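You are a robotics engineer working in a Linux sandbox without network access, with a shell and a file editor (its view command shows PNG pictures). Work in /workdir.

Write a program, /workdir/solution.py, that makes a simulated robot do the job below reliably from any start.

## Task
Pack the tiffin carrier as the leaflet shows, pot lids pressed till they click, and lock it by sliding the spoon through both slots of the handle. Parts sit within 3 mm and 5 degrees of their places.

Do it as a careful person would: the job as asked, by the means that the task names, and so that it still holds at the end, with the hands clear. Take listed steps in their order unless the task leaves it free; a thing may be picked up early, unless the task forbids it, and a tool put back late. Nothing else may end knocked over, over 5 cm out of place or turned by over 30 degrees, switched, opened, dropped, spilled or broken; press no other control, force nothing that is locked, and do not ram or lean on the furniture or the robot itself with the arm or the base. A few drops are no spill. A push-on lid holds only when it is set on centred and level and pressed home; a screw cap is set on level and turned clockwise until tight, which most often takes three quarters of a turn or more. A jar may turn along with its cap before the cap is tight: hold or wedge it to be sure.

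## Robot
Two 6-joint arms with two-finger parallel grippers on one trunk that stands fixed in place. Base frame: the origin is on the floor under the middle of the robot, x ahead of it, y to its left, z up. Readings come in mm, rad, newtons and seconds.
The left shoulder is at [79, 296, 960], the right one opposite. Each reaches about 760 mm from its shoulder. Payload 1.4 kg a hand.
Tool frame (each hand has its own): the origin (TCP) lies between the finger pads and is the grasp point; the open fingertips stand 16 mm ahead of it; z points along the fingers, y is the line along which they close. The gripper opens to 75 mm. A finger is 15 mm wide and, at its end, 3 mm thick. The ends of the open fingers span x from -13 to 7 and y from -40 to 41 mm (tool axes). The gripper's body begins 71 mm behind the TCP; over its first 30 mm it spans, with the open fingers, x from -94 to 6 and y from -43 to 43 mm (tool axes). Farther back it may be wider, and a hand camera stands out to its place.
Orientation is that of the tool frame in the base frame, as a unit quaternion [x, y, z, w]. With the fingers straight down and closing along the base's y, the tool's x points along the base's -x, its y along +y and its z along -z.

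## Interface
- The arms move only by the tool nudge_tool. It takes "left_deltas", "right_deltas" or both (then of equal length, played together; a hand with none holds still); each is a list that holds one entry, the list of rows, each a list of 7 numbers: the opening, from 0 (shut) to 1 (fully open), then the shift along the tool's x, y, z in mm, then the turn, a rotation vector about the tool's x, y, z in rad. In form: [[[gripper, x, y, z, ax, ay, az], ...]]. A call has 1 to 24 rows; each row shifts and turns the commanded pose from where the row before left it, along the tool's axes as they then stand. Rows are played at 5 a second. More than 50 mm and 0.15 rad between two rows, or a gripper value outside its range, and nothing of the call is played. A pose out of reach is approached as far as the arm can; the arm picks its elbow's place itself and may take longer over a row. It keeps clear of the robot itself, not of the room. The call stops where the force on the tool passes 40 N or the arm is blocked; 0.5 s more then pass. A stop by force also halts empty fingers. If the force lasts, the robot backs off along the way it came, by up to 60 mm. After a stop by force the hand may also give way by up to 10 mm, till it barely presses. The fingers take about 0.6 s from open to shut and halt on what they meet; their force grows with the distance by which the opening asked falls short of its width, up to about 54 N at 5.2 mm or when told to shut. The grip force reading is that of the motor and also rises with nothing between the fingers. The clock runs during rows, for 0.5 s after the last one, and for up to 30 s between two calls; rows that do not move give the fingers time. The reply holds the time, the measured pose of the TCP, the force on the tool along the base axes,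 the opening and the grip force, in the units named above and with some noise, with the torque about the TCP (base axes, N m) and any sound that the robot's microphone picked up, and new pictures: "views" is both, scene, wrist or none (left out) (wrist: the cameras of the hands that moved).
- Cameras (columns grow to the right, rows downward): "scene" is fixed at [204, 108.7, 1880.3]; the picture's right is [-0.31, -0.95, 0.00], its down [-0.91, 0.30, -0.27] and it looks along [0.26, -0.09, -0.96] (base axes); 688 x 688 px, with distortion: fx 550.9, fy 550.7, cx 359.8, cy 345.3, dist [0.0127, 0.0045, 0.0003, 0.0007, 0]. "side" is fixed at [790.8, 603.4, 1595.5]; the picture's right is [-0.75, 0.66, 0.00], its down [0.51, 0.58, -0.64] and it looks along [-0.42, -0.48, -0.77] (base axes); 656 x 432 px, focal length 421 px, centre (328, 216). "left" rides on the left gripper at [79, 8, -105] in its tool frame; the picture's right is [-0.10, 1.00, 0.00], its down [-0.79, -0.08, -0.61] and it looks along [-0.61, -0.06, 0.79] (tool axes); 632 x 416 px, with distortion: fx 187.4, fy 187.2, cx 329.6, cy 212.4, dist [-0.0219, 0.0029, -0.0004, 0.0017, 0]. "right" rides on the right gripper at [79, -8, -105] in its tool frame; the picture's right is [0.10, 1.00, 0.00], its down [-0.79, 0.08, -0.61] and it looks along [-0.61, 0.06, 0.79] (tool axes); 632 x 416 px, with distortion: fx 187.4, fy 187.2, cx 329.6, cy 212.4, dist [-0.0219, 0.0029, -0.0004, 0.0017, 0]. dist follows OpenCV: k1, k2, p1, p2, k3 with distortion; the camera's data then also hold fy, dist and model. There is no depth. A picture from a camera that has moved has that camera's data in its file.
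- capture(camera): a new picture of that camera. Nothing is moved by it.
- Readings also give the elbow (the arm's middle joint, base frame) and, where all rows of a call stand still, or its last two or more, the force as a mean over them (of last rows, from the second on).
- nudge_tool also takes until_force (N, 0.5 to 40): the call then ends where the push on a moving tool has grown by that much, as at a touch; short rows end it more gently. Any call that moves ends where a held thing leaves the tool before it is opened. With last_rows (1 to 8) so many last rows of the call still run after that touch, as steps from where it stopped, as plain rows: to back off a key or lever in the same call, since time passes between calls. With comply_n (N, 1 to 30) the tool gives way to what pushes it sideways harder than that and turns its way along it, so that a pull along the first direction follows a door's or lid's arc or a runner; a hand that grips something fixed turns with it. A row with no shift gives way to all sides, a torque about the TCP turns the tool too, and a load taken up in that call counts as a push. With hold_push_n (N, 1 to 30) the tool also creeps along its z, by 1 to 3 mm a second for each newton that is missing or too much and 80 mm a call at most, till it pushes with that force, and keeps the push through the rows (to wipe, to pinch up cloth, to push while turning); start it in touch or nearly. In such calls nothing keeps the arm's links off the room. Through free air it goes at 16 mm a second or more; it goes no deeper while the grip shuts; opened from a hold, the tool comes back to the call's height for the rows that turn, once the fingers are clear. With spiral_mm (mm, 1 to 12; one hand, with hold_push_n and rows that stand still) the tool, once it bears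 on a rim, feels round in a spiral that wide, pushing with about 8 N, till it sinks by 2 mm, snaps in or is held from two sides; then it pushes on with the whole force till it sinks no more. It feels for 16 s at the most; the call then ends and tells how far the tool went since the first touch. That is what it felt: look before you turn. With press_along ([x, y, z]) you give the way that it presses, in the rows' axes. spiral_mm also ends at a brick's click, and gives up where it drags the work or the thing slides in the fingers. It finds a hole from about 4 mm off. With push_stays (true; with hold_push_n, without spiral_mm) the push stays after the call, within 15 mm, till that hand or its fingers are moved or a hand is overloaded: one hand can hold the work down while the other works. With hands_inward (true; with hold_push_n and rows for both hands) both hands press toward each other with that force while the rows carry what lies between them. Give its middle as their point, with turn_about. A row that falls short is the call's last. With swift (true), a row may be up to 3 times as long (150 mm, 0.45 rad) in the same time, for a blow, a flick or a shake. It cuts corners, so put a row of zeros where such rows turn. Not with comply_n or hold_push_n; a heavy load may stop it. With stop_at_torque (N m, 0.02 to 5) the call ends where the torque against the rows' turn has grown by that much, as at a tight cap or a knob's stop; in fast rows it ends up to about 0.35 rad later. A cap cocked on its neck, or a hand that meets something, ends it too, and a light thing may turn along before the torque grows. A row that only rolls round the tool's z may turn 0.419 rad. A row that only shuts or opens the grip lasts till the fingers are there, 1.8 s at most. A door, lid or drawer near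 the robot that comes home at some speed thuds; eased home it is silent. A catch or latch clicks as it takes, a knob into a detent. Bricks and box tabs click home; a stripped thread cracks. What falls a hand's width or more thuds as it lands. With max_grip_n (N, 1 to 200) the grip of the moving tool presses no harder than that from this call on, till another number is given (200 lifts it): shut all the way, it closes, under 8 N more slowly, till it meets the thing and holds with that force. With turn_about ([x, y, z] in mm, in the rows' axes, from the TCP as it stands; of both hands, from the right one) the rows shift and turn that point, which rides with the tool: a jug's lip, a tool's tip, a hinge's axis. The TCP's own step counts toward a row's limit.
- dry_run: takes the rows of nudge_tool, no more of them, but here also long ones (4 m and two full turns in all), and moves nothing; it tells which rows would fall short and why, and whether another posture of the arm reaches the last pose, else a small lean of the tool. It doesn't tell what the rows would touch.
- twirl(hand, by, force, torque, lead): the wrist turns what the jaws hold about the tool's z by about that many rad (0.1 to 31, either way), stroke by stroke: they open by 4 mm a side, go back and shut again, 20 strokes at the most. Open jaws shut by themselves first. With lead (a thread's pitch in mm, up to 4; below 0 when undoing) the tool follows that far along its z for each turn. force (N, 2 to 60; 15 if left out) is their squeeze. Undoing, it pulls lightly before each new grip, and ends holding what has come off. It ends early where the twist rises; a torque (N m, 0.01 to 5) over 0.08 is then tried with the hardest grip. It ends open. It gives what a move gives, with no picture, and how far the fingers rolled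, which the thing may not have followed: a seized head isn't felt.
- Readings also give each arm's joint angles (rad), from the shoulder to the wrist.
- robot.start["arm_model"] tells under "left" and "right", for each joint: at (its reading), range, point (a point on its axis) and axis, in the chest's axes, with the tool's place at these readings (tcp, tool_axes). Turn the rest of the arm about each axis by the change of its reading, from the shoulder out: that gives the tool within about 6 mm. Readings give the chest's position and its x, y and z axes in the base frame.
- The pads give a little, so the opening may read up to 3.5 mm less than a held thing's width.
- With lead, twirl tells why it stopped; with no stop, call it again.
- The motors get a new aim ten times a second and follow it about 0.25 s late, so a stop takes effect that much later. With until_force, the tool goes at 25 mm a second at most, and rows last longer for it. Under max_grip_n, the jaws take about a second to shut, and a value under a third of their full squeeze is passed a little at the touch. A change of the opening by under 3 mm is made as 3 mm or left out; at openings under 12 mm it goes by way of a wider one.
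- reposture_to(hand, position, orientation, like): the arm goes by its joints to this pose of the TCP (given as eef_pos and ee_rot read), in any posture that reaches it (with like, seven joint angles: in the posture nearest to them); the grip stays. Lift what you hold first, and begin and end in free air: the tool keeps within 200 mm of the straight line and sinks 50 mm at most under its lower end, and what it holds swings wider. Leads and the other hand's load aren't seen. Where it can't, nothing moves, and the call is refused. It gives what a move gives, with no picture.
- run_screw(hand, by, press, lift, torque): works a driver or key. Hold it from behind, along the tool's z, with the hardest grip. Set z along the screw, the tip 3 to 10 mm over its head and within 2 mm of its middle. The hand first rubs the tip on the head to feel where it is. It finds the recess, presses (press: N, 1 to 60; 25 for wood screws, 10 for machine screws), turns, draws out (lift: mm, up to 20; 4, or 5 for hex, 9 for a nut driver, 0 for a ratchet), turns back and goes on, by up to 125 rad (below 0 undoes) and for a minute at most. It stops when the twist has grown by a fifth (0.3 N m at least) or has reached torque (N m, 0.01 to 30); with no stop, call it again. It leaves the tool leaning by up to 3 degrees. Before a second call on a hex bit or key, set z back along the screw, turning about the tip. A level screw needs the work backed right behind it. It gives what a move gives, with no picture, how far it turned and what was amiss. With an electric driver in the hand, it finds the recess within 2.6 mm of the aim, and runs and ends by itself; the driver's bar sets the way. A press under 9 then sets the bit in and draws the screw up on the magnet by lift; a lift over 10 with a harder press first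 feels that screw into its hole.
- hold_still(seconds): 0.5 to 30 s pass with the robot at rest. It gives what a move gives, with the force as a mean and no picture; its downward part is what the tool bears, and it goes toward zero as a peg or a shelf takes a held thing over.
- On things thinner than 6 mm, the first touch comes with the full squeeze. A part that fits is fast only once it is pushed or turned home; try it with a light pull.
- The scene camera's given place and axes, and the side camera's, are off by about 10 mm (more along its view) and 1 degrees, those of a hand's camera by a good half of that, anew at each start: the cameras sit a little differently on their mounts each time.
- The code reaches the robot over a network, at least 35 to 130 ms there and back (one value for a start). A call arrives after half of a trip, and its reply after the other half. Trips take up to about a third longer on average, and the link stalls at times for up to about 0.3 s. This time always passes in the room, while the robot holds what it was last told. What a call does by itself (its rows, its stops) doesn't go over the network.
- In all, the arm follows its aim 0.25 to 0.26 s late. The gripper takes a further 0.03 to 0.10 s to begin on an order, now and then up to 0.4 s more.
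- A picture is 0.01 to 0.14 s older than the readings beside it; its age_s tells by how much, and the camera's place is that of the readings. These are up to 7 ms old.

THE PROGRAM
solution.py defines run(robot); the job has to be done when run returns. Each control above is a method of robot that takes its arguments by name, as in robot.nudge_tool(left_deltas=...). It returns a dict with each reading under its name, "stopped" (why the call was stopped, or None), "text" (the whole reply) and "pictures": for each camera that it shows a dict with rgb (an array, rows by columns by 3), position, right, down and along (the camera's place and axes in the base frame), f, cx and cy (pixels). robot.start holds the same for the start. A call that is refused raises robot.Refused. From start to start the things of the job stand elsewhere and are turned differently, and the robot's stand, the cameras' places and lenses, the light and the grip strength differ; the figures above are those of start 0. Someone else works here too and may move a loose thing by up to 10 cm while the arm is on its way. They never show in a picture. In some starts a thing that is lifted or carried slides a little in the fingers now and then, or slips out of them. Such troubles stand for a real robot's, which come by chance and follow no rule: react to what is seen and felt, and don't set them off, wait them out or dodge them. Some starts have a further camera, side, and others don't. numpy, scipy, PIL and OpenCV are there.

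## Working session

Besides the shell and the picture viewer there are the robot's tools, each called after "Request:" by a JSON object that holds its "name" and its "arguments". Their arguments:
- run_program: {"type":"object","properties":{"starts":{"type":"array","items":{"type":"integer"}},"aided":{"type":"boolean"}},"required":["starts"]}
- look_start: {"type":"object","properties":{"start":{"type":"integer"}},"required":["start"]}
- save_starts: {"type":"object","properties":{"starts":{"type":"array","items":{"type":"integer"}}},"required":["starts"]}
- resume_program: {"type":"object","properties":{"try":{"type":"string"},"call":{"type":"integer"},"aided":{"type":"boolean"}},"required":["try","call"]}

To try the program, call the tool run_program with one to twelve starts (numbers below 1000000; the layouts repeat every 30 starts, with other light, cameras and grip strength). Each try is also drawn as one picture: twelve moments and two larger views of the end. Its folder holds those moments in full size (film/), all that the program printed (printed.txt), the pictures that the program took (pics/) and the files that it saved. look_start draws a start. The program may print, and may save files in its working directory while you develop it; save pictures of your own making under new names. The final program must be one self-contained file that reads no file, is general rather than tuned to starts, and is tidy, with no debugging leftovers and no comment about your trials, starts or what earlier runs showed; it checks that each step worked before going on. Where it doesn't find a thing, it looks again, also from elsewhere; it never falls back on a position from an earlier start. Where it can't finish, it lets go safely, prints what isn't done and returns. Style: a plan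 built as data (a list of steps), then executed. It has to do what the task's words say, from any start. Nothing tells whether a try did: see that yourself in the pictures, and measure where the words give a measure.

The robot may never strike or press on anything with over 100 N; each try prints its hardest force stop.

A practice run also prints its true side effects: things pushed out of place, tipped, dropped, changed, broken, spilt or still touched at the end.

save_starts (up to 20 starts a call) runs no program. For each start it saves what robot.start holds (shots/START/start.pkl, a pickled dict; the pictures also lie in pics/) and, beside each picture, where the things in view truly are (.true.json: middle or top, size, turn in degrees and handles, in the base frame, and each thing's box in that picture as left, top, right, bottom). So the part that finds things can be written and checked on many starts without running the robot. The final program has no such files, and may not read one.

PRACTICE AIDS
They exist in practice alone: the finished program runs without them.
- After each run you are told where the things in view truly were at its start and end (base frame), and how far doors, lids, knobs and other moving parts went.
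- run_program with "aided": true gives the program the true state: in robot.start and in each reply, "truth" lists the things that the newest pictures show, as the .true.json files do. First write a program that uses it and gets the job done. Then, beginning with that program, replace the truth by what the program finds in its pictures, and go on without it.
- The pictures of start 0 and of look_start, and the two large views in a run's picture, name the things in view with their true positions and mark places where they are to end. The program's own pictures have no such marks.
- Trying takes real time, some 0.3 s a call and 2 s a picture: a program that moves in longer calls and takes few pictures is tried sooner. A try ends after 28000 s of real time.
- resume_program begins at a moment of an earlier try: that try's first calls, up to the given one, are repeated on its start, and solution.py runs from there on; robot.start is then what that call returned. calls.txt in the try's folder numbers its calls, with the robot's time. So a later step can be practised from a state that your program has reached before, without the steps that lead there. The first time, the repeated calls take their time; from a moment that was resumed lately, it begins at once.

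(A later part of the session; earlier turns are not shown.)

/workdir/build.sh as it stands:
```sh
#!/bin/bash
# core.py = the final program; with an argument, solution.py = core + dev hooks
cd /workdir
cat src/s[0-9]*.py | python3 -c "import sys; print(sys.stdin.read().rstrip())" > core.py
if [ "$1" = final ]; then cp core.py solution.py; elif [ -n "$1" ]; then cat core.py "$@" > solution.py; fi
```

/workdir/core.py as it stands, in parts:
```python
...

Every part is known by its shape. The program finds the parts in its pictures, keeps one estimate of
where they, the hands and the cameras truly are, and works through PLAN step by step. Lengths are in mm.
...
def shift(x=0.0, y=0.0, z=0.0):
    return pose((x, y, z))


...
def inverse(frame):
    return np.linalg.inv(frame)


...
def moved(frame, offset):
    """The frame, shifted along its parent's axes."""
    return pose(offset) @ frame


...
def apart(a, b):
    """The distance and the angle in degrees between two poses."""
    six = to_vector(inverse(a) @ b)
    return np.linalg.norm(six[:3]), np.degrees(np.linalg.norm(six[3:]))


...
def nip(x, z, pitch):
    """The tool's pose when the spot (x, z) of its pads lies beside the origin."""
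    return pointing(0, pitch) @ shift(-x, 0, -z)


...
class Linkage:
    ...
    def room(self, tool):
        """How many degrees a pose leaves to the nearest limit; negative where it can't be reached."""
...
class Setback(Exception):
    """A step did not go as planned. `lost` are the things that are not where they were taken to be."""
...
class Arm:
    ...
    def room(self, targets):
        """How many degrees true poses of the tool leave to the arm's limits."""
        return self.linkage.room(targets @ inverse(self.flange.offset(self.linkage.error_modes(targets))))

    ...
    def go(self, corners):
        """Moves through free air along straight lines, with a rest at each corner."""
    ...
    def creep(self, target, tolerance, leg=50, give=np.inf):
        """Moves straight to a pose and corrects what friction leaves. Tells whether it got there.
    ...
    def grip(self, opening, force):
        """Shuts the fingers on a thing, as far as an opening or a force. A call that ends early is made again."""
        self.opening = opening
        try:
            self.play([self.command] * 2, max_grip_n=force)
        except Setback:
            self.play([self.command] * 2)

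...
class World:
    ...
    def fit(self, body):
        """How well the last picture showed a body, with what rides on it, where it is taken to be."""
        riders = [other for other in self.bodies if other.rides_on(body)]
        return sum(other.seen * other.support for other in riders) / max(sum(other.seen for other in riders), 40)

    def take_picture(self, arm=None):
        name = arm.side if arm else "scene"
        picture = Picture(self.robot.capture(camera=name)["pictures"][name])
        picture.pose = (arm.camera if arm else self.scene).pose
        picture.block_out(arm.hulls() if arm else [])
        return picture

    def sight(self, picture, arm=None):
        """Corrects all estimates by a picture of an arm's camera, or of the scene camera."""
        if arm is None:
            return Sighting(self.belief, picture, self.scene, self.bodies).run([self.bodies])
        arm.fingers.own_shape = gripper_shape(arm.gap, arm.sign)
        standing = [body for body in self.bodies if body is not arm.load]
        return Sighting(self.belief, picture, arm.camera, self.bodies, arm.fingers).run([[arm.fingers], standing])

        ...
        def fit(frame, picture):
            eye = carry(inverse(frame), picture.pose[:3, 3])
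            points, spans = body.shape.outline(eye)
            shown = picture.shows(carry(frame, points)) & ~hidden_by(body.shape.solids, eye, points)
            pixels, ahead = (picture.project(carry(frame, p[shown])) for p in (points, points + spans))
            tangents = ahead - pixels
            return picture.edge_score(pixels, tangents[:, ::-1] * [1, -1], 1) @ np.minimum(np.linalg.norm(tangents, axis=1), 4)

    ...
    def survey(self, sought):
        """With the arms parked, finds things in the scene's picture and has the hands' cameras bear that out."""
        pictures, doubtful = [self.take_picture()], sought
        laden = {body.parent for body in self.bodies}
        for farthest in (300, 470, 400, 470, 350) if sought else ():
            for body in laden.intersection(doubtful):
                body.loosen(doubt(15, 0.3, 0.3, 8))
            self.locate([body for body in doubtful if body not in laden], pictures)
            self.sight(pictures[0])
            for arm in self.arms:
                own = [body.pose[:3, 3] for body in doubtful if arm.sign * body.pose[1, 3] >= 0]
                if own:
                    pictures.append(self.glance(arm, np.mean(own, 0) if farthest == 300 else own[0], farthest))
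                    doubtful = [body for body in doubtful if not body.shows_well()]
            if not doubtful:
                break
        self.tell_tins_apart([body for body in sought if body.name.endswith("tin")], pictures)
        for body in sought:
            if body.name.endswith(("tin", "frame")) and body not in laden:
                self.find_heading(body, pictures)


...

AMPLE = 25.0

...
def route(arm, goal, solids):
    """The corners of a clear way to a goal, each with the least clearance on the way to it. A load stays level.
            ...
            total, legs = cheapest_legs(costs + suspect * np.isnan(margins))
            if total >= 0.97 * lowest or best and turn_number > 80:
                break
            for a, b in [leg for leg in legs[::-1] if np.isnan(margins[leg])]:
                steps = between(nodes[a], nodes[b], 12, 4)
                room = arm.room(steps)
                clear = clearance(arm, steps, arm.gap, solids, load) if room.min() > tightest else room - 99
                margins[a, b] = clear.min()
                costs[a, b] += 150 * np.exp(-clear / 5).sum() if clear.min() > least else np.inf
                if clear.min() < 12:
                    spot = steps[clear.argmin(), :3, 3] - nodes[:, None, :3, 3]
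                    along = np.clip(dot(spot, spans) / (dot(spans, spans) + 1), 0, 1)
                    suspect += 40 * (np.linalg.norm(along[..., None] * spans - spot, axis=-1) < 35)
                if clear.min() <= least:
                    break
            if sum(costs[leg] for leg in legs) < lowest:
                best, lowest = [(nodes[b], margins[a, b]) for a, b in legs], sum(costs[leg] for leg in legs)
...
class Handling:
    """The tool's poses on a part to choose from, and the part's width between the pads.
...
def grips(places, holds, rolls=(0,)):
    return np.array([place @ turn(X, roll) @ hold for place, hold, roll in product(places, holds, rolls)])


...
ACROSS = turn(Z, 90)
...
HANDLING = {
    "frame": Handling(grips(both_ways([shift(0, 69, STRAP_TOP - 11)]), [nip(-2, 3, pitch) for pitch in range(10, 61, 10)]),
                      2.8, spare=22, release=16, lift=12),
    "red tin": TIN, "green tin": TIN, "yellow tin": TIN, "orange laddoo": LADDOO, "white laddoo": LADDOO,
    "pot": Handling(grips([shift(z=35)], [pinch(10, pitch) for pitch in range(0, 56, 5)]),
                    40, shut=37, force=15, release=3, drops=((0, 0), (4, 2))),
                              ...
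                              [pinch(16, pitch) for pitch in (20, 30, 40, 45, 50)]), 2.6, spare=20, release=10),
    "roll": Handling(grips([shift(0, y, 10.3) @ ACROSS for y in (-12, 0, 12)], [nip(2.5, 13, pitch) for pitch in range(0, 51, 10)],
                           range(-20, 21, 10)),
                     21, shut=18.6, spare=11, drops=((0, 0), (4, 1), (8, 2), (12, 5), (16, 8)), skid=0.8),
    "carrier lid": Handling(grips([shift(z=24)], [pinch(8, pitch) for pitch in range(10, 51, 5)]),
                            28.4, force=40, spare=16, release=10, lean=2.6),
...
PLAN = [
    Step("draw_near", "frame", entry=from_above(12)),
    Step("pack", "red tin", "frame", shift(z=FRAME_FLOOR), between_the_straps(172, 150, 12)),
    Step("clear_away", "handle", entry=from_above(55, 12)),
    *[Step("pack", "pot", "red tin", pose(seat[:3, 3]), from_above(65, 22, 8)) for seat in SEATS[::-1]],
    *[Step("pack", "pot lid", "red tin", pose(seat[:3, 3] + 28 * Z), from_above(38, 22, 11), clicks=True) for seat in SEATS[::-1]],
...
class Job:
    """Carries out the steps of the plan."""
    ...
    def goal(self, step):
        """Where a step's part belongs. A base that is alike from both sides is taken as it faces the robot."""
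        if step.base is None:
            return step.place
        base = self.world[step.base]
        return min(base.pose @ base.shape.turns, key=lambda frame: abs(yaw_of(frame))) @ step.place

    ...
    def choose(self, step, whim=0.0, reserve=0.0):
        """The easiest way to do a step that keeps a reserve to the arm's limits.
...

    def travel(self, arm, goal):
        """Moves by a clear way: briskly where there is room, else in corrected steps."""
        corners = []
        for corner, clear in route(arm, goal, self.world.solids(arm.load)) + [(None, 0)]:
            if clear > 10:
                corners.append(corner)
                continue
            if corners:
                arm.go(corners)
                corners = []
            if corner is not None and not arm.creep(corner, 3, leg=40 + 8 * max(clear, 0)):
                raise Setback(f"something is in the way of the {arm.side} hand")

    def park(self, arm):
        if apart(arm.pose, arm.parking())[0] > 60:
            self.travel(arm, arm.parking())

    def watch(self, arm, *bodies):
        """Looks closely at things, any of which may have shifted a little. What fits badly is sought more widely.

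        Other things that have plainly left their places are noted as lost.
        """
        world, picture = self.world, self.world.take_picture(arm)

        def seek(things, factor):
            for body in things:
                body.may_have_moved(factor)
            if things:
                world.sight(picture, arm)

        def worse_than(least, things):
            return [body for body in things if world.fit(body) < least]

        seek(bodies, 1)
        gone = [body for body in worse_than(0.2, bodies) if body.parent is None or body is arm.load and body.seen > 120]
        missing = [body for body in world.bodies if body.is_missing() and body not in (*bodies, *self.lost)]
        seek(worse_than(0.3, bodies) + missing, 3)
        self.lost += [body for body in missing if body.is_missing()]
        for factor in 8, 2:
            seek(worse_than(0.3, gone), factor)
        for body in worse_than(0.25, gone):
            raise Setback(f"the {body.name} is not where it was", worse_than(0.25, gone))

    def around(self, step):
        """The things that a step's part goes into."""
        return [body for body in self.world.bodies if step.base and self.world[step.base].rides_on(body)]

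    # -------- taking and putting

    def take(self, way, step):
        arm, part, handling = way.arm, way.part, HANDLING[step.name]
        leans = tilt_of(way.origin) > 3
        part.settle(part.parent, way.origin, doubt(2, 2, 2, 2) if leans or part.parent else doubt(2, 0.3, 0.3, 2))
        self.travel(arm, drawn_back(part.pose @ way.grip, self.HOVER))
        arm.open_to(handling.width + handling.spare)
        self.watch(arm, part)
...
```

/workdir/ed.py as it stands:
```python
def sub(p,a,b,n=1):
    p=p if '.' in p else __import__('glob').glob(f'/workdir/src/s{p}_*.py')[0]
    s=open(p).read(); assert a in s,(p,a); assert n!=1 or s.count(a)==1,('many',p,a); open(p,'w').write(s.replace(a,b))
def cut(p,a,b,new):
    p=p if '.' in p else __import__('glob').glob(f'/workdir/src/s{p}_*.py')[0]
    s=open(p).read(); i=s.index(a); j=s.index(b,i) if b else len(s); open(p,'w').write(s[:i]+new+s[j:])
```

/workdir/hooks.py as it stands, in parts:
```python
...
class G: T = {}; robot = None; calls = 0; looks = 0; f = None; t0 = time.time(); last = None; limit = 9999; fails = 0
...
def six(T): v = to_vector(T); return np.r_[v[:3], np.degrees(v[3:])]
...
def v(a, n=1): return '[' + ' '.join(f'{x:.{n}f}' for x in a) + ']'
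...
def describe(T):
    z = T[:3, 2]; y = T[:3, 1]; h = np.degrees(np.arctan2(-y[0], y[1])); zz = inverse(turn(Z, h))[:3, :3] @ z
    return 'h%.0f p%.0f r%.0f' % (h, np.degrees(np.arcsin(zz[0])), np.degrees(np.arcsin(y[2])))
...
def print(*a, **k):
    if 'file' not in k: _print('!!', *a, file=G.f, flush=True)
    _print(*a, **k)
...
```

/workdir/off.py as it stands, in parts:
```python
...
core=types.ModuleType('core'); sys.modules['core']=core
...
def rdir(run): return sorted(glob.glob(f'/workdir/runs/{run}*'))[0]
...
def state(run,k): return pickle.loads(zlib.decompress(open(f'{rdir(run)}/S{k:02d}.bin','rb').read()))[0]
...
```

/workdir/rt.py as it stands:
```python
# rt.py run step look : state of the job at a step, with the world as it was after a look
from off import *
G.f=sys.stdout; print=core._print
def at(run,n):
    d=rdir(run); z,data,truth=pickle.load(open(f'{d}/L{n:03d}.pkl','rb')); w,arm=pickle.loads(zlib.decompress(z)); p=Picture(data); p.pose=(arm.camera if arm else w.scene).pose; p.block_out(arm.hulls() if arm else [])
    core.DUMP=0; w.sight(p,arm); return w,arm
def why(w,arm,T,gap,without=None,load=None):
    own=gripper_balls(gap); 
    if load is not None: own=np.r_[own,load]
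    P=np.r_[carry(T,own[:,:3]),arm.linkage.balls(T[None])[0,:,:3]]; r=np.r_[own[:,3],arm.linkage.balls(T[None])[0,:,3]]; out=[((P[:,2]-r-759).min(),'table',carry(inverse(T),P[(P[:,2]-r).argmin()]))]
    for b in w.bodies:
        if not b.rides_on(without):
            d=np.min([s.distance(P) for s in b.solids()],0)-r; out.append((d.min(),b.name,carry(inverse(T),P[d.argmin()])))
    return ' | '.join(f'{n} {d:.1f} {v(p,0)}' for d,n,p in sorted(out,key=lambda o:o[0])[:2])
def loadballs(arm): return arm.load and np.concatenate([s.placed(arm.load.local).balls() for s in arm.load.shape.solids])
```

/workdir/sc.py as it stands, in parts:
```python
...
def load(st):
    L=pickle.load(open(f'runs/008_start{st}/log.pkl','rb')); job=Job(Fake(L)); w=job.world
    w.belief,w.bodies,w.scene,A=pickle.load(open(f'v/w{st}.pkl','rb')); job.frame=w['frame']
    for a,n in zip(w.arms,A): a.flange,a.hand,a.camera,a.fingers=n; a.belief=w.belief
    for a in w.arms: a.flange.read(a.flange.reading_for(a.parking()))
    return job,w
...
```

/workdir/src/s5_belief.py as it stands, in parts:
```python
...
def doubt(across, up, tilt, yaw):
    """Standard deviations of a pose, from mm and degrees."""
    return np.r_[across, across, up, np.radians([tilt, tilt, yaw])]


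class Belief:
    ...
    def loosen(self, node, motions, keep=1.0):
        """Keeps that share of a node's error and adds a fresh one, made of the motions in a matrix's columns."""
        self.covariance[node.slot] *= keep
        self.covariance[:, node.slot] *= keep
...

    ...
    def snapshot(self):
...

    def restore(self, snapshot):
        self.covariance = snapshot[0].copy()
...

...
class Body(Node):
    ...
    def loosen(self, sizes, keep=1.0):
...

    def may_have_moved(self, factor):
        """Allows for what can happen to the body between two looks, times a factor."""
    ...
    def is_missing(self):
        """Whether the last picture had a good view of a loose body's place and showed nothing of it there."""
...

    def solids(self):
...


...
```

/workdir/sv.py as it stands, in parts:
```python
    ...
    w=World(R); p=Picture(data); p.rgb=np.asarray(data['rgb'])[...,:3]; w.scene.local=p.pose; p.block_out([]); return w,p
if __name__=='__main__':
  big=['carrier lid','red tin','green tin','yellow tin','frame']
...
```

```bash
cd /workdir; export OMP_NUM_THREADS=1; cat > t.py <<'E'
from ed import *
cut('9','''    "roll": Handling''','''    "carrier lid": H''','''    "roll": Handling(grips([shift(0, y, 10.3) @ ACROSS for y in range(-18, 19, 9)],
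                           [nip(2.5, 13, pitch) for pitch in range(0, 51, 5)], range(-20, 21, 10)),
                     21, shut=18.6, spare=11, drops=((0, 0), (4, 1), (8, 2), (12, 5), (16, 8), (21, 13)), skid=0.8),
''')
E
python3 t.py; ./build.sh; cat > t2.py <<'E'
from rt import *
for run in ('029_start63','029_start89','029_start55','029_start78'):
  for k in (17,18,19):
    job=state(run,k); w=job.world; step=PLAN[k]; H=HANDLING['roll']
    for res in (0,2):
        way=job.choose(step,0,res); P=moved(job.goal(step)@way.put_turn@way.grip,way.drop*Z); T=way.origin@way.grip
        print(run,k,res,way.arm.side,'%.1f'%way.cost,way.drop,describe(P),v(way.grip[:3,3],0),'room %.1f'%way.arm.room(P[None])[0],why(w,way.arm,P,25,way.part),'|| pick room %.1f'%way.arm.room(T[None])[0],why(w,way.arm,T,32))
E
python3 t2.py 2>&1 | grep -v '^!!'
```

```text
029_start63 17 0 right 20.6 8 h79 p39 r-21 [-4 3 21] room 15.8 yellow tin 3.7 [6 14 16] | frame 5.4 [10 0 -120] || pick room 22.3 table -1.2 [6 17 16] | roll 5.7 [-1 -17 16]
029_start63 17 2 right 21.9 8 h79 p39 r-21 [-4 3 21] room 15.8 yellow tin 3.7 [6 14 16] | frame 5.4 [10 0 -120] || pick room 22.3 table -1.2 [6 17 16] | roll 5.7 [-1 -17 16]
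029_start63 18 0 right 12.9 8 h79 p40 r-10 [-2 3 22] room 13.3 yellow tin 4.2 [6 14 16] | roll 6.7 [6 -14 16] || pick room 25.3 table 1.5 [6 17 16] | roll 5.7 [-1 17 16]
029_start63 18 2 right 14.5 8 h79 p45 r-10 [-2 2 21] room 20.6 frame 1.5 [-3 -7 -75] | yellow tin 2.3 [5 43 -64] || pick room 22.3 table 1.4 [6 17 16] | roll 5.7 [-1 17 16]
029_start63 19 0 right 18.3 16 h79 p45 r-0 [-0 11 21] room 15.8 yellow tin 2.2 [2 19 -28] | frame 5.6 [5 -43 -85] || pick room 24.2 table 4.3 [6 -17 16] | roll 5.7 [-1 -17 16]
029_start63 19 2 right 19.4 16 h79 p45 r-0 [-0 11 21] room 15.8 yellow tin 2.2 [2 19 -28] | frame 5.6 [5 -43 -85] || pick room 24.2 table 4.3 [6 -17 16] | roll 5.7 [-1 -17 16]
029_start89 17 0 right 10.2 8 h75 p44 r-11 [-2 11 21] room 20.7 yellow tin 3.8 [-0 -22 -42] | frame 5.7 [10 0 -120] || pick room 32.0 table 1.5 [6 17 16] | roll 5.7 [-1 -17 16]
029_start89 17 2 right 10.6 8 h75 p44 r-11 [-2 11 21] room 20.7 yellow tin 3.8 [-0 -22 -42] | frame 5.7 [10 0 -120] || pick room 32.0 table 1.5 [6 17 16] | roll 5.7 [-1 -17 16]
029_start89 18 0 right 7.8 8 h75 p35 r-10 [-2 -5 22] room 23.3 yellow tin 4.3 [6 14 16] | frame 6.4 [-3 -7 -75] || pick room 35.1 table 1.7 [6 17 16] | roll 5.7 [-2 -17 16]
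029_start89 18 2 right 8.1 8 h75 p35 r-10 [-2 -5 22] room 23.3 yellow tin 4.3 [6 14 16] | frame 6.4 [-3 -7 -75] || pick room 35.1 table 1.7 [6 17 16] | roll 5.7 [-2 -17 16]
029_start89 19 0 right 10.9 8 h74 p45 r9 [2 11 21] room 19.3 yellow tin 3.9 [-0 22 -42] | frame 4.1 [10 0 -120] || pick room 33.8 table 1.5 [6 -17 16] | roll 5.7 [-1 -17 16]
029_start89 19 2 right 11.6 8 h74 p45 r9 [2 11 21] room 19.3 yellow tin 3.9 [-0 22 -42] | frame 4.1 [10 0 -120] || pick room 33.8 table 1.5 [6 -17 16] | roll 5.7 [-1 -17 16]
029_start55 17 0 right 8.3 8 h73 p41 r-11 [-2 3 22] room 25.4 yellow tin 4.0 [1 -21 -35] | frame 7.4 [10 0 -120] || pick room 34.8 table 1.6 [6 17 16] | roll 5.7 [-1 -17 16]
029_start55 17 2 right 8.4 8 h73 p41 r-11 [-2 3 22] room 25.4 yellow tin 4.0 [1 -21 -35] | frame 7.4 [10 0 -120] || pick room 34.8 table 1.6 [6 17 16] | roll 5.7 [-1 -17 16]
029_start55 18 0 right 6.2 8 h73 p41 r-0 [-0 3 22] room 22.8 yellow tin 6.0 [6 -14 16] | frame 7.3 [10 0 -120] || pick room 36.5 table 4.4 [6 17 16] | roll 5.7 [-1 17 16]
029_start55 18 2 right 6.5 8 h73 p41 r-0 [-0 3 22] room 22.8 yellow tin 6.0 [6 -14 16] | frame 7.3 [10 0 -120] || pick room 36.5 table 4.4 [6 17 16] | roll 5.7 [-1 17 16]
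029_start55 19 0 right 8.8 8 h74 p41 r10 [2 3 22] room 21.4 yellow tin 4.1 [1 21 -35] | frame 5.1 [5 -43 -85] || pick room 38.3 table 1.4 [6 -17 16] | roll 5.7 [-1 -17 16]
029_start55 19 2 right 9.2 8 h74 p41 r10 [2 3 22] room 21.4 yellow tin 4.1 [1 21 -35] | frame 5.1 [5 -43 -85] || pick room 38.3 table 1.4 [6 -17 16] | roll 5.7 [-1 -17 16]
029_start78 17 0 right 6.6 8 h67 p19 r-10 [-2 -11 23] room 37.2 yellow tin 4.6 [6 14 16] | frame 7.1 [-91 16 -56] || pick room 45.2 table 2.0 [6 17 16] | roll 5.7 [6 -18 12]
029_start78 17 2 right 6.6 8 h67 p19 r-10 [-2 -11 23] room 37.2 yellow tin 4.6 [6 14 16] | frame 7.1 [-91 16 -56] || pick room 45.2 table 2.0 [6 17 16] | roll 5.7 [6 -18 12]
029_start78 18 0 right 4.9 8 h67 p19 r0 [-0 -20 23] room 36.9 roll 6.2 [6 -14 16] | yellow tin 6.5 [6 14 16] || pick room 47.9 table 5.0 [6 -17 16] | roll 5.7 [6 -18 12]
029_start78 18 2 right 4.9 8 h67 p19 r0 [-0 -20 23] room 36.9 roll 6.2 [6 -14 16] | yellow tin 6.5 [6 14 16] || pick room 47.9 table 5.0 [6 -17 16] | roll 5.7 [6 -18 12]
029_start78 19 0 right 6.7 8 h67 p19 r10 [2 -11 23] room 31.3 yellow tin 4.6 [6 -14 16] | frame 7.4 [-91 -16 -56] || pick room 52.0 table 2.0 [6 -17 16] | roll 5.7 [6 18 12]
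029_start78 19 2 right 6.7 8 h67 p24 r10 [2 -3 23] room 37.9 yellow tin 4.5 [6 -14 16] | roll 8.9 [6 -15 8] || pick room 51.6 table 1.9 [6 -17 16] | roll 5.7 [6 -18 12]
```

```bash
cd /workdir; export OMP_NUM_THREADS=1; cat > t.py <<'E'
from ed import *
cut('9','    def travel(self, arm, goal):','    def park(self, arm):','''    def travel(self, arm, goal):
        """Moves by a clear way: briskly where there is room, else in corrected steps after a look at the load."""
        corners, held = [], arm.load and arm.load.local
        for corner, clear in route(arm, goal, self.world.solids(arm.load)):
            if clear > (18 if arm.load else 12):
                corners.append(corner)
                continue
            if corners:
                arm.go(corners)
                corners = []
                self.watch(arm, *[arm.load] * bool(arm.load))
                if arm.load and max(apart(held, arm.load.local)) > 10:
                    raise Setback(f"the {arm.load.name} has slid in the fingers")
            if not arm.creep(corner, 3, leg=40 + 8 * max(clear, 0)):
                raise Setback(f"something is in the way of the {arm.side} hand")
        if corners:
            arm.go(corners)

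''')
cut('9','    def watch(self, arm, *bodies):','    def around(self, step):','''    def watch(self, arm, *bodies):
        """Looks closely at things, any of which may have shifted a little.

        Where one fits badly, it tries whether that thing or the hand lies farther off. Other things that have plainly
        left their places are noted as lost.
        """
        world, belief, picture = self.world, self.world.belief, self.world.take_picture(arm)

        def seek(things, factor):
            for body in things:
                body.may_have_moved(factor)
            world.sight(picture, arm)

        def worse_than(least, things):
            return [body for body in things if world.fit(body) < least]

        def suppose(factor, sway):
            belief.restore(before)
            belief.loosen(arm.hand, sway * np.diag(arm.PLAY))
            seek(gone, factor)
            seek(worse_than(0.3, bodies), 2)
            return sum(body.seen * body.support for body in world.bodies) - 2 * factor - sway, belief.snapshot()

        before = belief.snapshot()
        seek(bodies, 1)
        gone = [body for body in worse_than(0.2, bodies) if body.parent is None or body is arm.load and body.seen > 120]
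        if gone:
            belief.restore(max([suppose(3, 0), suppose(8, 0), suppose(1, 10)], key=lambda outcome: outcome[0])[1])
            gone = worse_than(0.23, gone)
        if gone:
            belief.restore(before)
            raise Setback(f"the {gone[0].name} is not where it was", gone)
        missing = [body for body in world.bodies if body.is_missing() and body not in (*bodies, *self.lost)]
        if worse_than(0.3, bodies) or missing:
            seek(worse_than(0.3, bodies) + missing, 3)
        self.lost += [body for body in missing if body.is_missing()]

''')
sub('8','AMPLE = 25.0','AMPLE = 30.0')
sub('8','150 * np.exp(-clear / 5).sum() if','(150 * np.exp(-clear / 5) + 0.4 * (AMPLE - clear)).sum() if')
sub('7','''                body.loosen(doubt(15, 0.3, 0.3, 8))''','''                body.loosen(doubt(15 if farthest == 300 else 45, 0.3, 0.3, 10))''')
sub('7','''            if not doubtful:
                break
''','''            if not doubtful:
                break
        for body in laden.intersection(doubtful):
            if self.fit(body) < 0.22:
                raise Setback(f"the {body.name} is nowhere to be seen", sought)
''')
E
python3 t.py; ./build.sh; grep -n "not where\|has been moved" runs/029*/log.txt runs/028*/log.txt | cut -c1-150; grep -B8 "frame is not where" runs/029_start68/log.txt | cut -c1-260 | head -24
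```

```text
runs/029_start60/log.txt:242:!! pot lid: the pot lid is not where it was
runs/029_start60/log.txt:472:!! divider: the frame has been moved
runs/029_start60/log.txt:520:!! divider: the frame is not where it was
runs/029_start60/log.txt:629:!! orange laddoo: the frame is not where it was
runs/029_start65/log.txt:572:!! yellow tin: the yellow tin is not where it was
runs/029_start68/log.txt:527:!! white laddoo: the frame is not where it was
runs/029_start68/log.txt:564:!! white laddoo: the frame is not where it was
runs/029_start68/log.txt:652:!! yellow tin: the carrier lid has been moved
runs/029_start73/log.txt:413:!! green tin: the green tin is not where it was
runs/029_start82/log.txt:803:!! spoon: the spoon is not where it was
runs/029_start82/log.txt:866:!! spoon: the frame is not where it was
   c339 r4 t470.2 r3.0 [512.0 -316.5 836.4] lag [1.0 -1.2 -0.8] 0.2 F [0 -0 -2] g36.3/4 T[518 -338 828 y-1 t1]   
   creep -> [0.8 -1.1 2.8] [-0.0 -0.3 0.1] 
  LOOK 93 c340 r hand[0.2 -0.9 0.3 0.2 0.1 0.0] fg0.45  | white laddoo 81 s0.41 c0.0 d[-0.1 0.1 -0.0 -0.0 0.0 0.0]
   c341 r18 t474.8 r10.0 [562.1 69.2 905.5] lag [1.4 -0.7 0.6] 0.3 F [-4 -3 -1] g36.3/4 T[561 47 888 y19 t3]   
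  LOOK 94 c342 r hand[0.5 -0.5 -0.5 0.0 -0.0 -0.0] fg0.59  | leaflet 213 s0.13 c0.2 d[0.0 -0.0 -0.0 0.0 -0.0 0.0] | carrier lid 436 s0.03 c-1.0 d[0.0 -0.0 -0.0 -0.0 0.0 -0.0] | red tin 223 s0.09 c-1.0 d[0.0 -0.0 0.0 0.0 -0.0 0.0] | green tin 1354 s0.05 c-1.0 d
  LOOK 95 c342 r hand[0.2 -0.2 0.1 0.0 0.0 -0.1] fg0.59  | leaflet 246 s0.08 c0.3 d[-0.0 -0.0 -0.0 0.0 0.0 -0.0] | red tin 401 s0.20 c-1.0 d[-0.0 0.0 0.0 -0.0 0.0 -0.0] | green tin 1305 s0.16 c-1.0 d[0.0 -0.0 0.0 -0.0 0.0 0.0] | frame 946 s0.16 c-1.0 d[-0.1 -0
  LOOK 96 c342 r hand[0.1 -0.0 0.1 0.0 0.0 -0.0] fg0.59  | leaflet 258 s0.08 c0.2 d[-0.0 -0.0 -0.0 0.0 0.0 -0.0] | red tin 459 s0.11 c-1.0 d[-0.0 0.0 -0.0 0.0 -0.0 0.0] | green tin 1271 s0.16 c-1.0 d[-0.1 -0.0 0.0 -0.0 0.1 0.0] | frame 904 s0.14 c-1.0 d[18.4 3
  LOOK 97 c342 r hand[0.0 -0.0 0.0 0.0 -0.0 -0.0] fg0.59  | leaflet 261 s0.07 c0.2 d[-0.0 0.0 -0.0 -0.0 0.0 -0.0] | red tin 439 s0.08 c-1.0 d[-0.0 0.0 -0.0 0.0 -0.0 0.0] | green tin 1265 s0.11 c-1.0 d[0.0 0.0 -0.0 -0.0 -0.0 0.0] | frame 906 s0.12 c-1.0 d[-0.3 
!! white laddoo: the frame is not where it was
--
   c366 r4 t514.1 r3.2 [512.2 -319.8 839.4] lag [0.9 1.2 0.2] 0.3 F [1 0 -1] g37.0/3 T[519 -339 830 y-11 t1]   
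   creep -> [0.2 -0.1 1.8] [0.1 -0.2 -0.1] 
  LOOK 102 c367 r hand[0.4 -0.7 0.3 0.2 0.1 0.1] fg0.42  | white laddoo 87 s0.44 c0.1 d[-0.1 -0.1 0.1 0.0 -0.0 0.0]
   c368 r18 t518.7 r11.3 [561.7 67.6 910.3] lag [0.4 3.1 -1.0] 0.2 F [-4 -4 -2] g36.3/4 T[560 45 887 y-14 t2]   
  LOOK 103 c369 r hand[0.0 -0.0 0.0 -0.0 -0.0 -0.0] fg0.59  | leaflet 234 s0.16 c0.3 d[-0.0 0.0 -0.0 -0.0 0.0 -0.0] | carrier lid 451 s0.03 c-1.0 d[0.0 0.0 -0.0 0.0 0.0 0.0] | red tin 217 s0.08 c-1.0 d[-0.0 0.0 -0.0 -0.0 0.0 0.0] | green tin 1349 s0.04 c-1.0 d
  LOOK 104 c369 r hand[0.3 -0.1 0.2 0.0 0.0 -0.1] fg0.59  | leaflet 261 s0.11 c0.4 d[-0.0 0.0 -0.0 0.0 0.0 -0.0] | carrier lid 478 s0.24 c-1.0 d[5.2 5.8 0.1 0.0 0.1 0.0] | red tin 348 s0.03 c-1.0 d[-0.0 -0.0 0.0 0.0 0.0 -0.0] | green tin 1358 s0.05 c-1.0 d[0.0
  LOOK 105 c369 r hand[0.2 -0.0 0.1 0.0 -0.0 -0.0] fg0.59  | leaflet 273 s0.08 c0.2 d[-0.0 -0.0 -0.0 0.0 0.0 -0.0] | carrier lid 478 s0.25 c-1.0 d[-0.2 -0.3 0.0 0.0 0.0 -0.0] | red tin 605 s0.06 c-1.0 d[-0.0 -0.0 0.0 -0.0 -0.0 -0.0] | green tin 1245 s0.09 c-1.
  LOOK 106 c369 r hand[0.1 -0.0 0.1 0.0 -0.0 -0.0] fg0.59  | leaflet 273 s0.09 c0.2 d[-0.0 -0.0 -0.0 0.0 0.0 -0.0] | red tin 354 s0.13 c-1.0 d[0.0 -0.0 0.0 -0.0 -0.0 -0.0] | green tin 1325 s0.12 c-1.0 d[-0.0 0.0 -0.0 0.0 0.0 -0.0] | frame 846 s0.13 c-1.0 d[1.2
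!! white laddoo: the frame is not where it was
```

```bash
cd /workdir; export OMP_NUM_THREADS=1; cat > wt.py <<'E'
# wt.py run:look:names(comma) : replay Job.watch on a dump
from off import *
G.f=open('/dev/null','w'); print=core._print; core.DUMP=0
class R:
    def __init__(s,d): s.d=d
    def capture(s,camera): return {'pictures':{camera:s.d}}
def replay(run,n,names):
    z,data,truth=pickle.load(open(f'{rdir(run)}/L{n:03d}.pkl','rb')); w,arm=pickle.loads(zlib.decompress(z)); w.robot=R(data)
    job=Job.__new__(Job); job.world=w; job.lost=[]
    B=[]
    for nm in names:
        B+= [arm.load] if nm=='load' else [min([b for b in w.bodies if b.name==nm.replace('_',' ')],key=lambda b:np.linalg.norm((b.pose-arm.pose)[:3,3]))]
    old={b:b.pose for b in w.bodies}; h=arm.pose; sight=w.sight
    def s(p,a): sight(p,a); print('    sight ev %.0f'%sum(b.seen*b.support for b in w.bodies),'hand',v(six(inverse(h)@arm.pose)),*['| %s %.0f %.2f %s'%(b.name,b.seen,w.fit(b),v(six(inverse(old[b])@b.pose),0)) for b in B])
    w.sight=s
    try: job.watch(arm,*B); r='ok'
    except Setback as e: r=str(e)
    print(run,n,r,[b.name for b in job.lost],'hand',v(six(inverse(h)@arm.pose)),*['| %s %.2f %s'%(b.name,w.fit(b),v(six(inverse(old[b])@b.pose),0)) for b in B])
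if __name__=='__main__':
  for a in sys.argv[1:]:
    run,n,names=a.split(':'); replay(run,int(n),names.split(','))
E
for s in 60:242 65:572 73:413 82:803 82:866; do echo $s; head -${s#*:} runs/029_start${s%:*}/log.txt | tail -7 | cut -c1-50,150-330 | grep -v creep; done; python3 wt.py 029_start68:94:load,frame,green_tin 029_start68:103:load,frame,green_tin
```

```text
60:242
   c153 l13 t276.9 r9.9 [423.4 -59.2 836.6] lag [-
   c154 l1 t277.9 r2.9 [423.9 -59.2 836.1] lag [-1
  LOOK 41 c155 l hand[0.1 1.0 -0.2 -0.1 -0.0 -0.0]
  LOOK 42 c155 l hand[0.0 0.0 0.0 -0.0 -0.0 0.0] f
  LOOK 43 c155 l hand[0.0 0.0 0.0 0.0 -0.0 0.0] fg
  LOOK 44 c155 l hand[0.0 0.0 0.0 0.0 -0.0 0.0] fg
!! pot lid: the pot lid is not where it was
65:572
   c368 r10 t551.1 r7.1 [286.0 176.3 866.9] lag [1
   c369 r1 t552.1 r1.3 [286.7 176.8 868.0] lag [0.
  LOOK 101 c370 r hand[0.5 -0.6 -0.4 0.2 0.1 0.1] 0.0 -0.0 -0.0 0.0 -0.0]
  LOOK 102 c370 r hand[0.1 -0.1 -0.0 0.0 0.0 -0.0]-0.0 -0.0 0.0 -0.0 -0.0]
  LOOK 103 c370 r hand[0.1 -0.3 0.1 0.0 0.0 -0.0] 0 0.0 -0.0 -0.0 -0.0]
  LOOK 104 c370 r hand[0.0 -0.2 0.1 0.0 0.0 -0.0] 
!! yellow tin: the yellow tin is not where it was
73:413
   c274 l17 t439.4 r8.1 [575.3 224.7 866.6] lag [-
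   c275 l1 t440.5 r1.9 [574.8 224.5 865.6] lag [-0
  LOOK 68 c276 l hand[1.6 2.4 -1.1 -0.4 -0.0 -0.1]
  LOOK 69 c276 l hand[0.1 0.2 -0.3 -0.0 -0.0 -0.0]
  LOOK 70 c276 l hand[0.1 0.1 -0.1 -0.0 -0.0 -0.0]
  LOOK 71 c276 l hand[0.0 0.1 -0.1 0.0 -0.0 -0.0] 
!! green tin: the green tin is not where it was
82:803
   c497 r4 t743.6 r3.8 [285.7 -71.1 835.1] lag [1.
  LOOK 134 c498 r hand[0.2 -0.0 0.2 -0.0 0.0 0.1] .0 0.0 0.0 0.1]
  LOOK 135 c498 r hand[-0.0 0.0 0.0 -0.0 0.0 0.0]  0.0 0.0 0.0]
  LOOK 136 c498 r hand[-0.0 0.0 0.0 -0.0 -0.0 0.0] 0.0 0.0 0.0]
  LOOK 137 c498 r hand[-0.0 0.0 0.0 -0.0 -0.0 0.0]-0.0 0.0 0.0 0.0]
!! spoon: the spoon is not where it was
82:866
   c538 r2 t828.9 r2.7 [467.7 -244.5 952.0] lag [1
  LOOK 155 c539 r hand[0.3 -0.1 0.2 -0.0 0.1 0.1] 0 -0.0 0.0 -0.0 0.0] | frame 101 s0.25 c-1.0 d[-2.0 0.2 0.0 -0.0 0.0 -3.4]
  LOOK 156 c539 r hand[0.0 0.0 0.1 -0.0 0.0 0.0] f -0.0 -0.0 0.0 -0.0] | frame 48 s0.13 c-1.0 d[1.2 -0.0 0.0 -0.0 0.0 -0.3]
  LOOK 157 c539 r hand[0.0 -0.0 0.0 -0.0 0.0 0.0] 0 -0.0 -0.0 0.0 -0.0] | frame 49 s0.14 c-1.0 d[2.7 -1.0 -0.0 -0.0 0.0 -0.1]
  LOOK 158 c539 r hand[0.0 -0.0 0.0 -0.0 0.0 0.0] .0 -0.0 -0.0 0.0 -0.0] | frame 51 s0.16 c-1.0 d[0.6 0.4 -0.1 0.0 0.0 0.0]
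!! spoon: the frame is not where it was
    sight ev 356 hand [0.3 -0.3 -0.3 0.0 0.0 -0.0] | white laddoo 81 0.32 [-0 -0 -0 -0 0 0] | frame 891 0.10 [4 3 -0 0 0 1] | green tin 1345 0.04 [-4 -3 0 -0 -0 1]
    sight ev 364 hand [-0.0 -0.0 0.0 -0.0 -0.0 -0.0] | white laddoo 81 0.32 [0 0 -0 0 -0 0] | frame 911 0.09 [0 -1 -0 -0 0 0] | green tin 1302 0.08 [-0 1 -0 0 -0 0]
    sight ev 503 hand [-0.0 -0.0 -0.0 -0.0 -0.0 -0.0] | white laddoo 81 0.32 [0 0 -0 0 -0 0] | frame 869 0.14 [0 -1 -0 -0 0 0] | green tin 1290 0.12 [-0 1 -0 0 -0 0]
    sight ev 480 hand [0.2 -0.1 0.1 0.0 0.0 -0.0] | white laddoo 81 0.32 [-0 -0 -0 -0 0 0] | frame 872 0.13 [22 10 0 0 -1 -0] | green tin 1287 0.15 [-21 -10 0 -0 1 -0]
    sight ev 650 hand [0.3 -0.0 0.2 0.0 0.0 -0.0] | white laddoo 81 0.32 [-0 0 -0 -0 0 0] | frame 880 0.17 [25 10 0 0 -1 -0] | green tin 1276 0.20 [-24 -10 1 -0 1 -0]
    sight ev 1527 hand [9.8 -5.1 3.9 0.9 1.2 -0.5] | white laddoo 81 0.32 [-6 -5 -10 -1 1 -0] | frame 919 0.36 [0 -0 0 0 -0 0] | green tin 1282 0.39 [-0 0 0 0 0 -0]
    sight ev 1526 hand [9.8 -5.1 3.9 0.9 1.2 -0.5] | white laddoo 81 0.32 [-6 -5 -10 -1 1 -0] | frame 908 0.36 [0 -0 0 0 -0 -0] | green tin 1287 0.39 [-0 0 0 0 0 -0]
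029_start68 94 ok [] hand [9.8 -5.1 3.9 0.9 1.2 -0.5] | white laddoo 0.32 [-6 -5 -10 -1 1 -0] | frame 0.36 [0 -0 0 0 -0 -0] | green tin 0.39 [-0 0 0 0 0 -0]
    sight ev 486 hand [2.0 -1.2 0.1 0.2 0.2 -0.4] | white laddoo 87 0.24 [-1 -1 -2 -0 0 0] | frame 952 0.10 [5 3 -0 0 -0 0] | green tin 1335 0.04 [-5 -3 0 -0 0 0]
    sight ev 463 hand [1.7 -0.9 0.4 0.2 0.1 -0.4] | white laddoo 87 0.24 [-1 -1 -2 -0 0 0] | frame 954 0.10 [-0 0 -0 0 -0 0] | green tin 1354 0.04 [0 -0 -0 -0 0 0]
    sight ev 518 hand [1.8 -1.0 0.4 0.2 0.1 -0.4] | white laddoo 87 0.26 [-1 -1 -2 -0 0 0] | frame 982 0.10 [-0 -0 -0 0 -0 0] | green tin 1321 0.09 [0 0 -0 0 0 0]
    sight ev 420 hand [1.7 -0.9 0.4 0.2 0.1 -0.4] | white laddoo 87 0.24 [-1 -1 -2 -0 0 0] | frame 948 0.08 [-2 2 -0 0 0 0] | green tin 1341 0.04 [2 -2 -0 -0 -0 0]
    sight ev 529 hand [1.8 -0.9 0.5 0.2 0.1 -0.4] | white laddoo 87 0.26 [-1 -1 -2 -0 0 0] | frame 945 0.11 [-2 1 -0 0 0 0] | green tin 1323 0.08 [2 -1 -0 -0 -0 0]
    sight ev 1368 hand [11.9 0.2 7.9 1.3 1.7 -0.1] | white laddoo 87 0.24 [-5 1 -14 -1 2 -1] | frame 1006 0.33 [2 5 0 0 -0 -1] | green tin 1294 0.39 [-3 -6 0 -0 0 -1]
    sight ev 1472 hand [13.3 0.3 6.6 1.7 1.7 0.3] | white laddoo 87 0.26 [-7 1 -14 -1 2 -1] | frame 1004 0.34 [-0 5 0 0 -0 -1] | green tin 1289 0.40 [-1 -6 0 -0 0 -1]
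    sight ev 1498 hand [13.3 0.3 6.5 1.8 1.7 0.3] | white laddoo 87 0.27 [-7 1 -14 -1 2 -1] | frame 1007 0.35 [-0 5 0 0 -0 -1] | green tin 1290 0.40 [-1 -6 0 -0 0 -1]
029_start68 103 ok [] hand [13.3 0.3 6.5 1.8 1.7 0.3] | white laddoo 0.27 [-7 1 -14 -1 2 -1] | frame 0.35 [-0 5 0 0 -0 -1] | green tin 0.40 [-1 -6 0 -0 0 -1]
```

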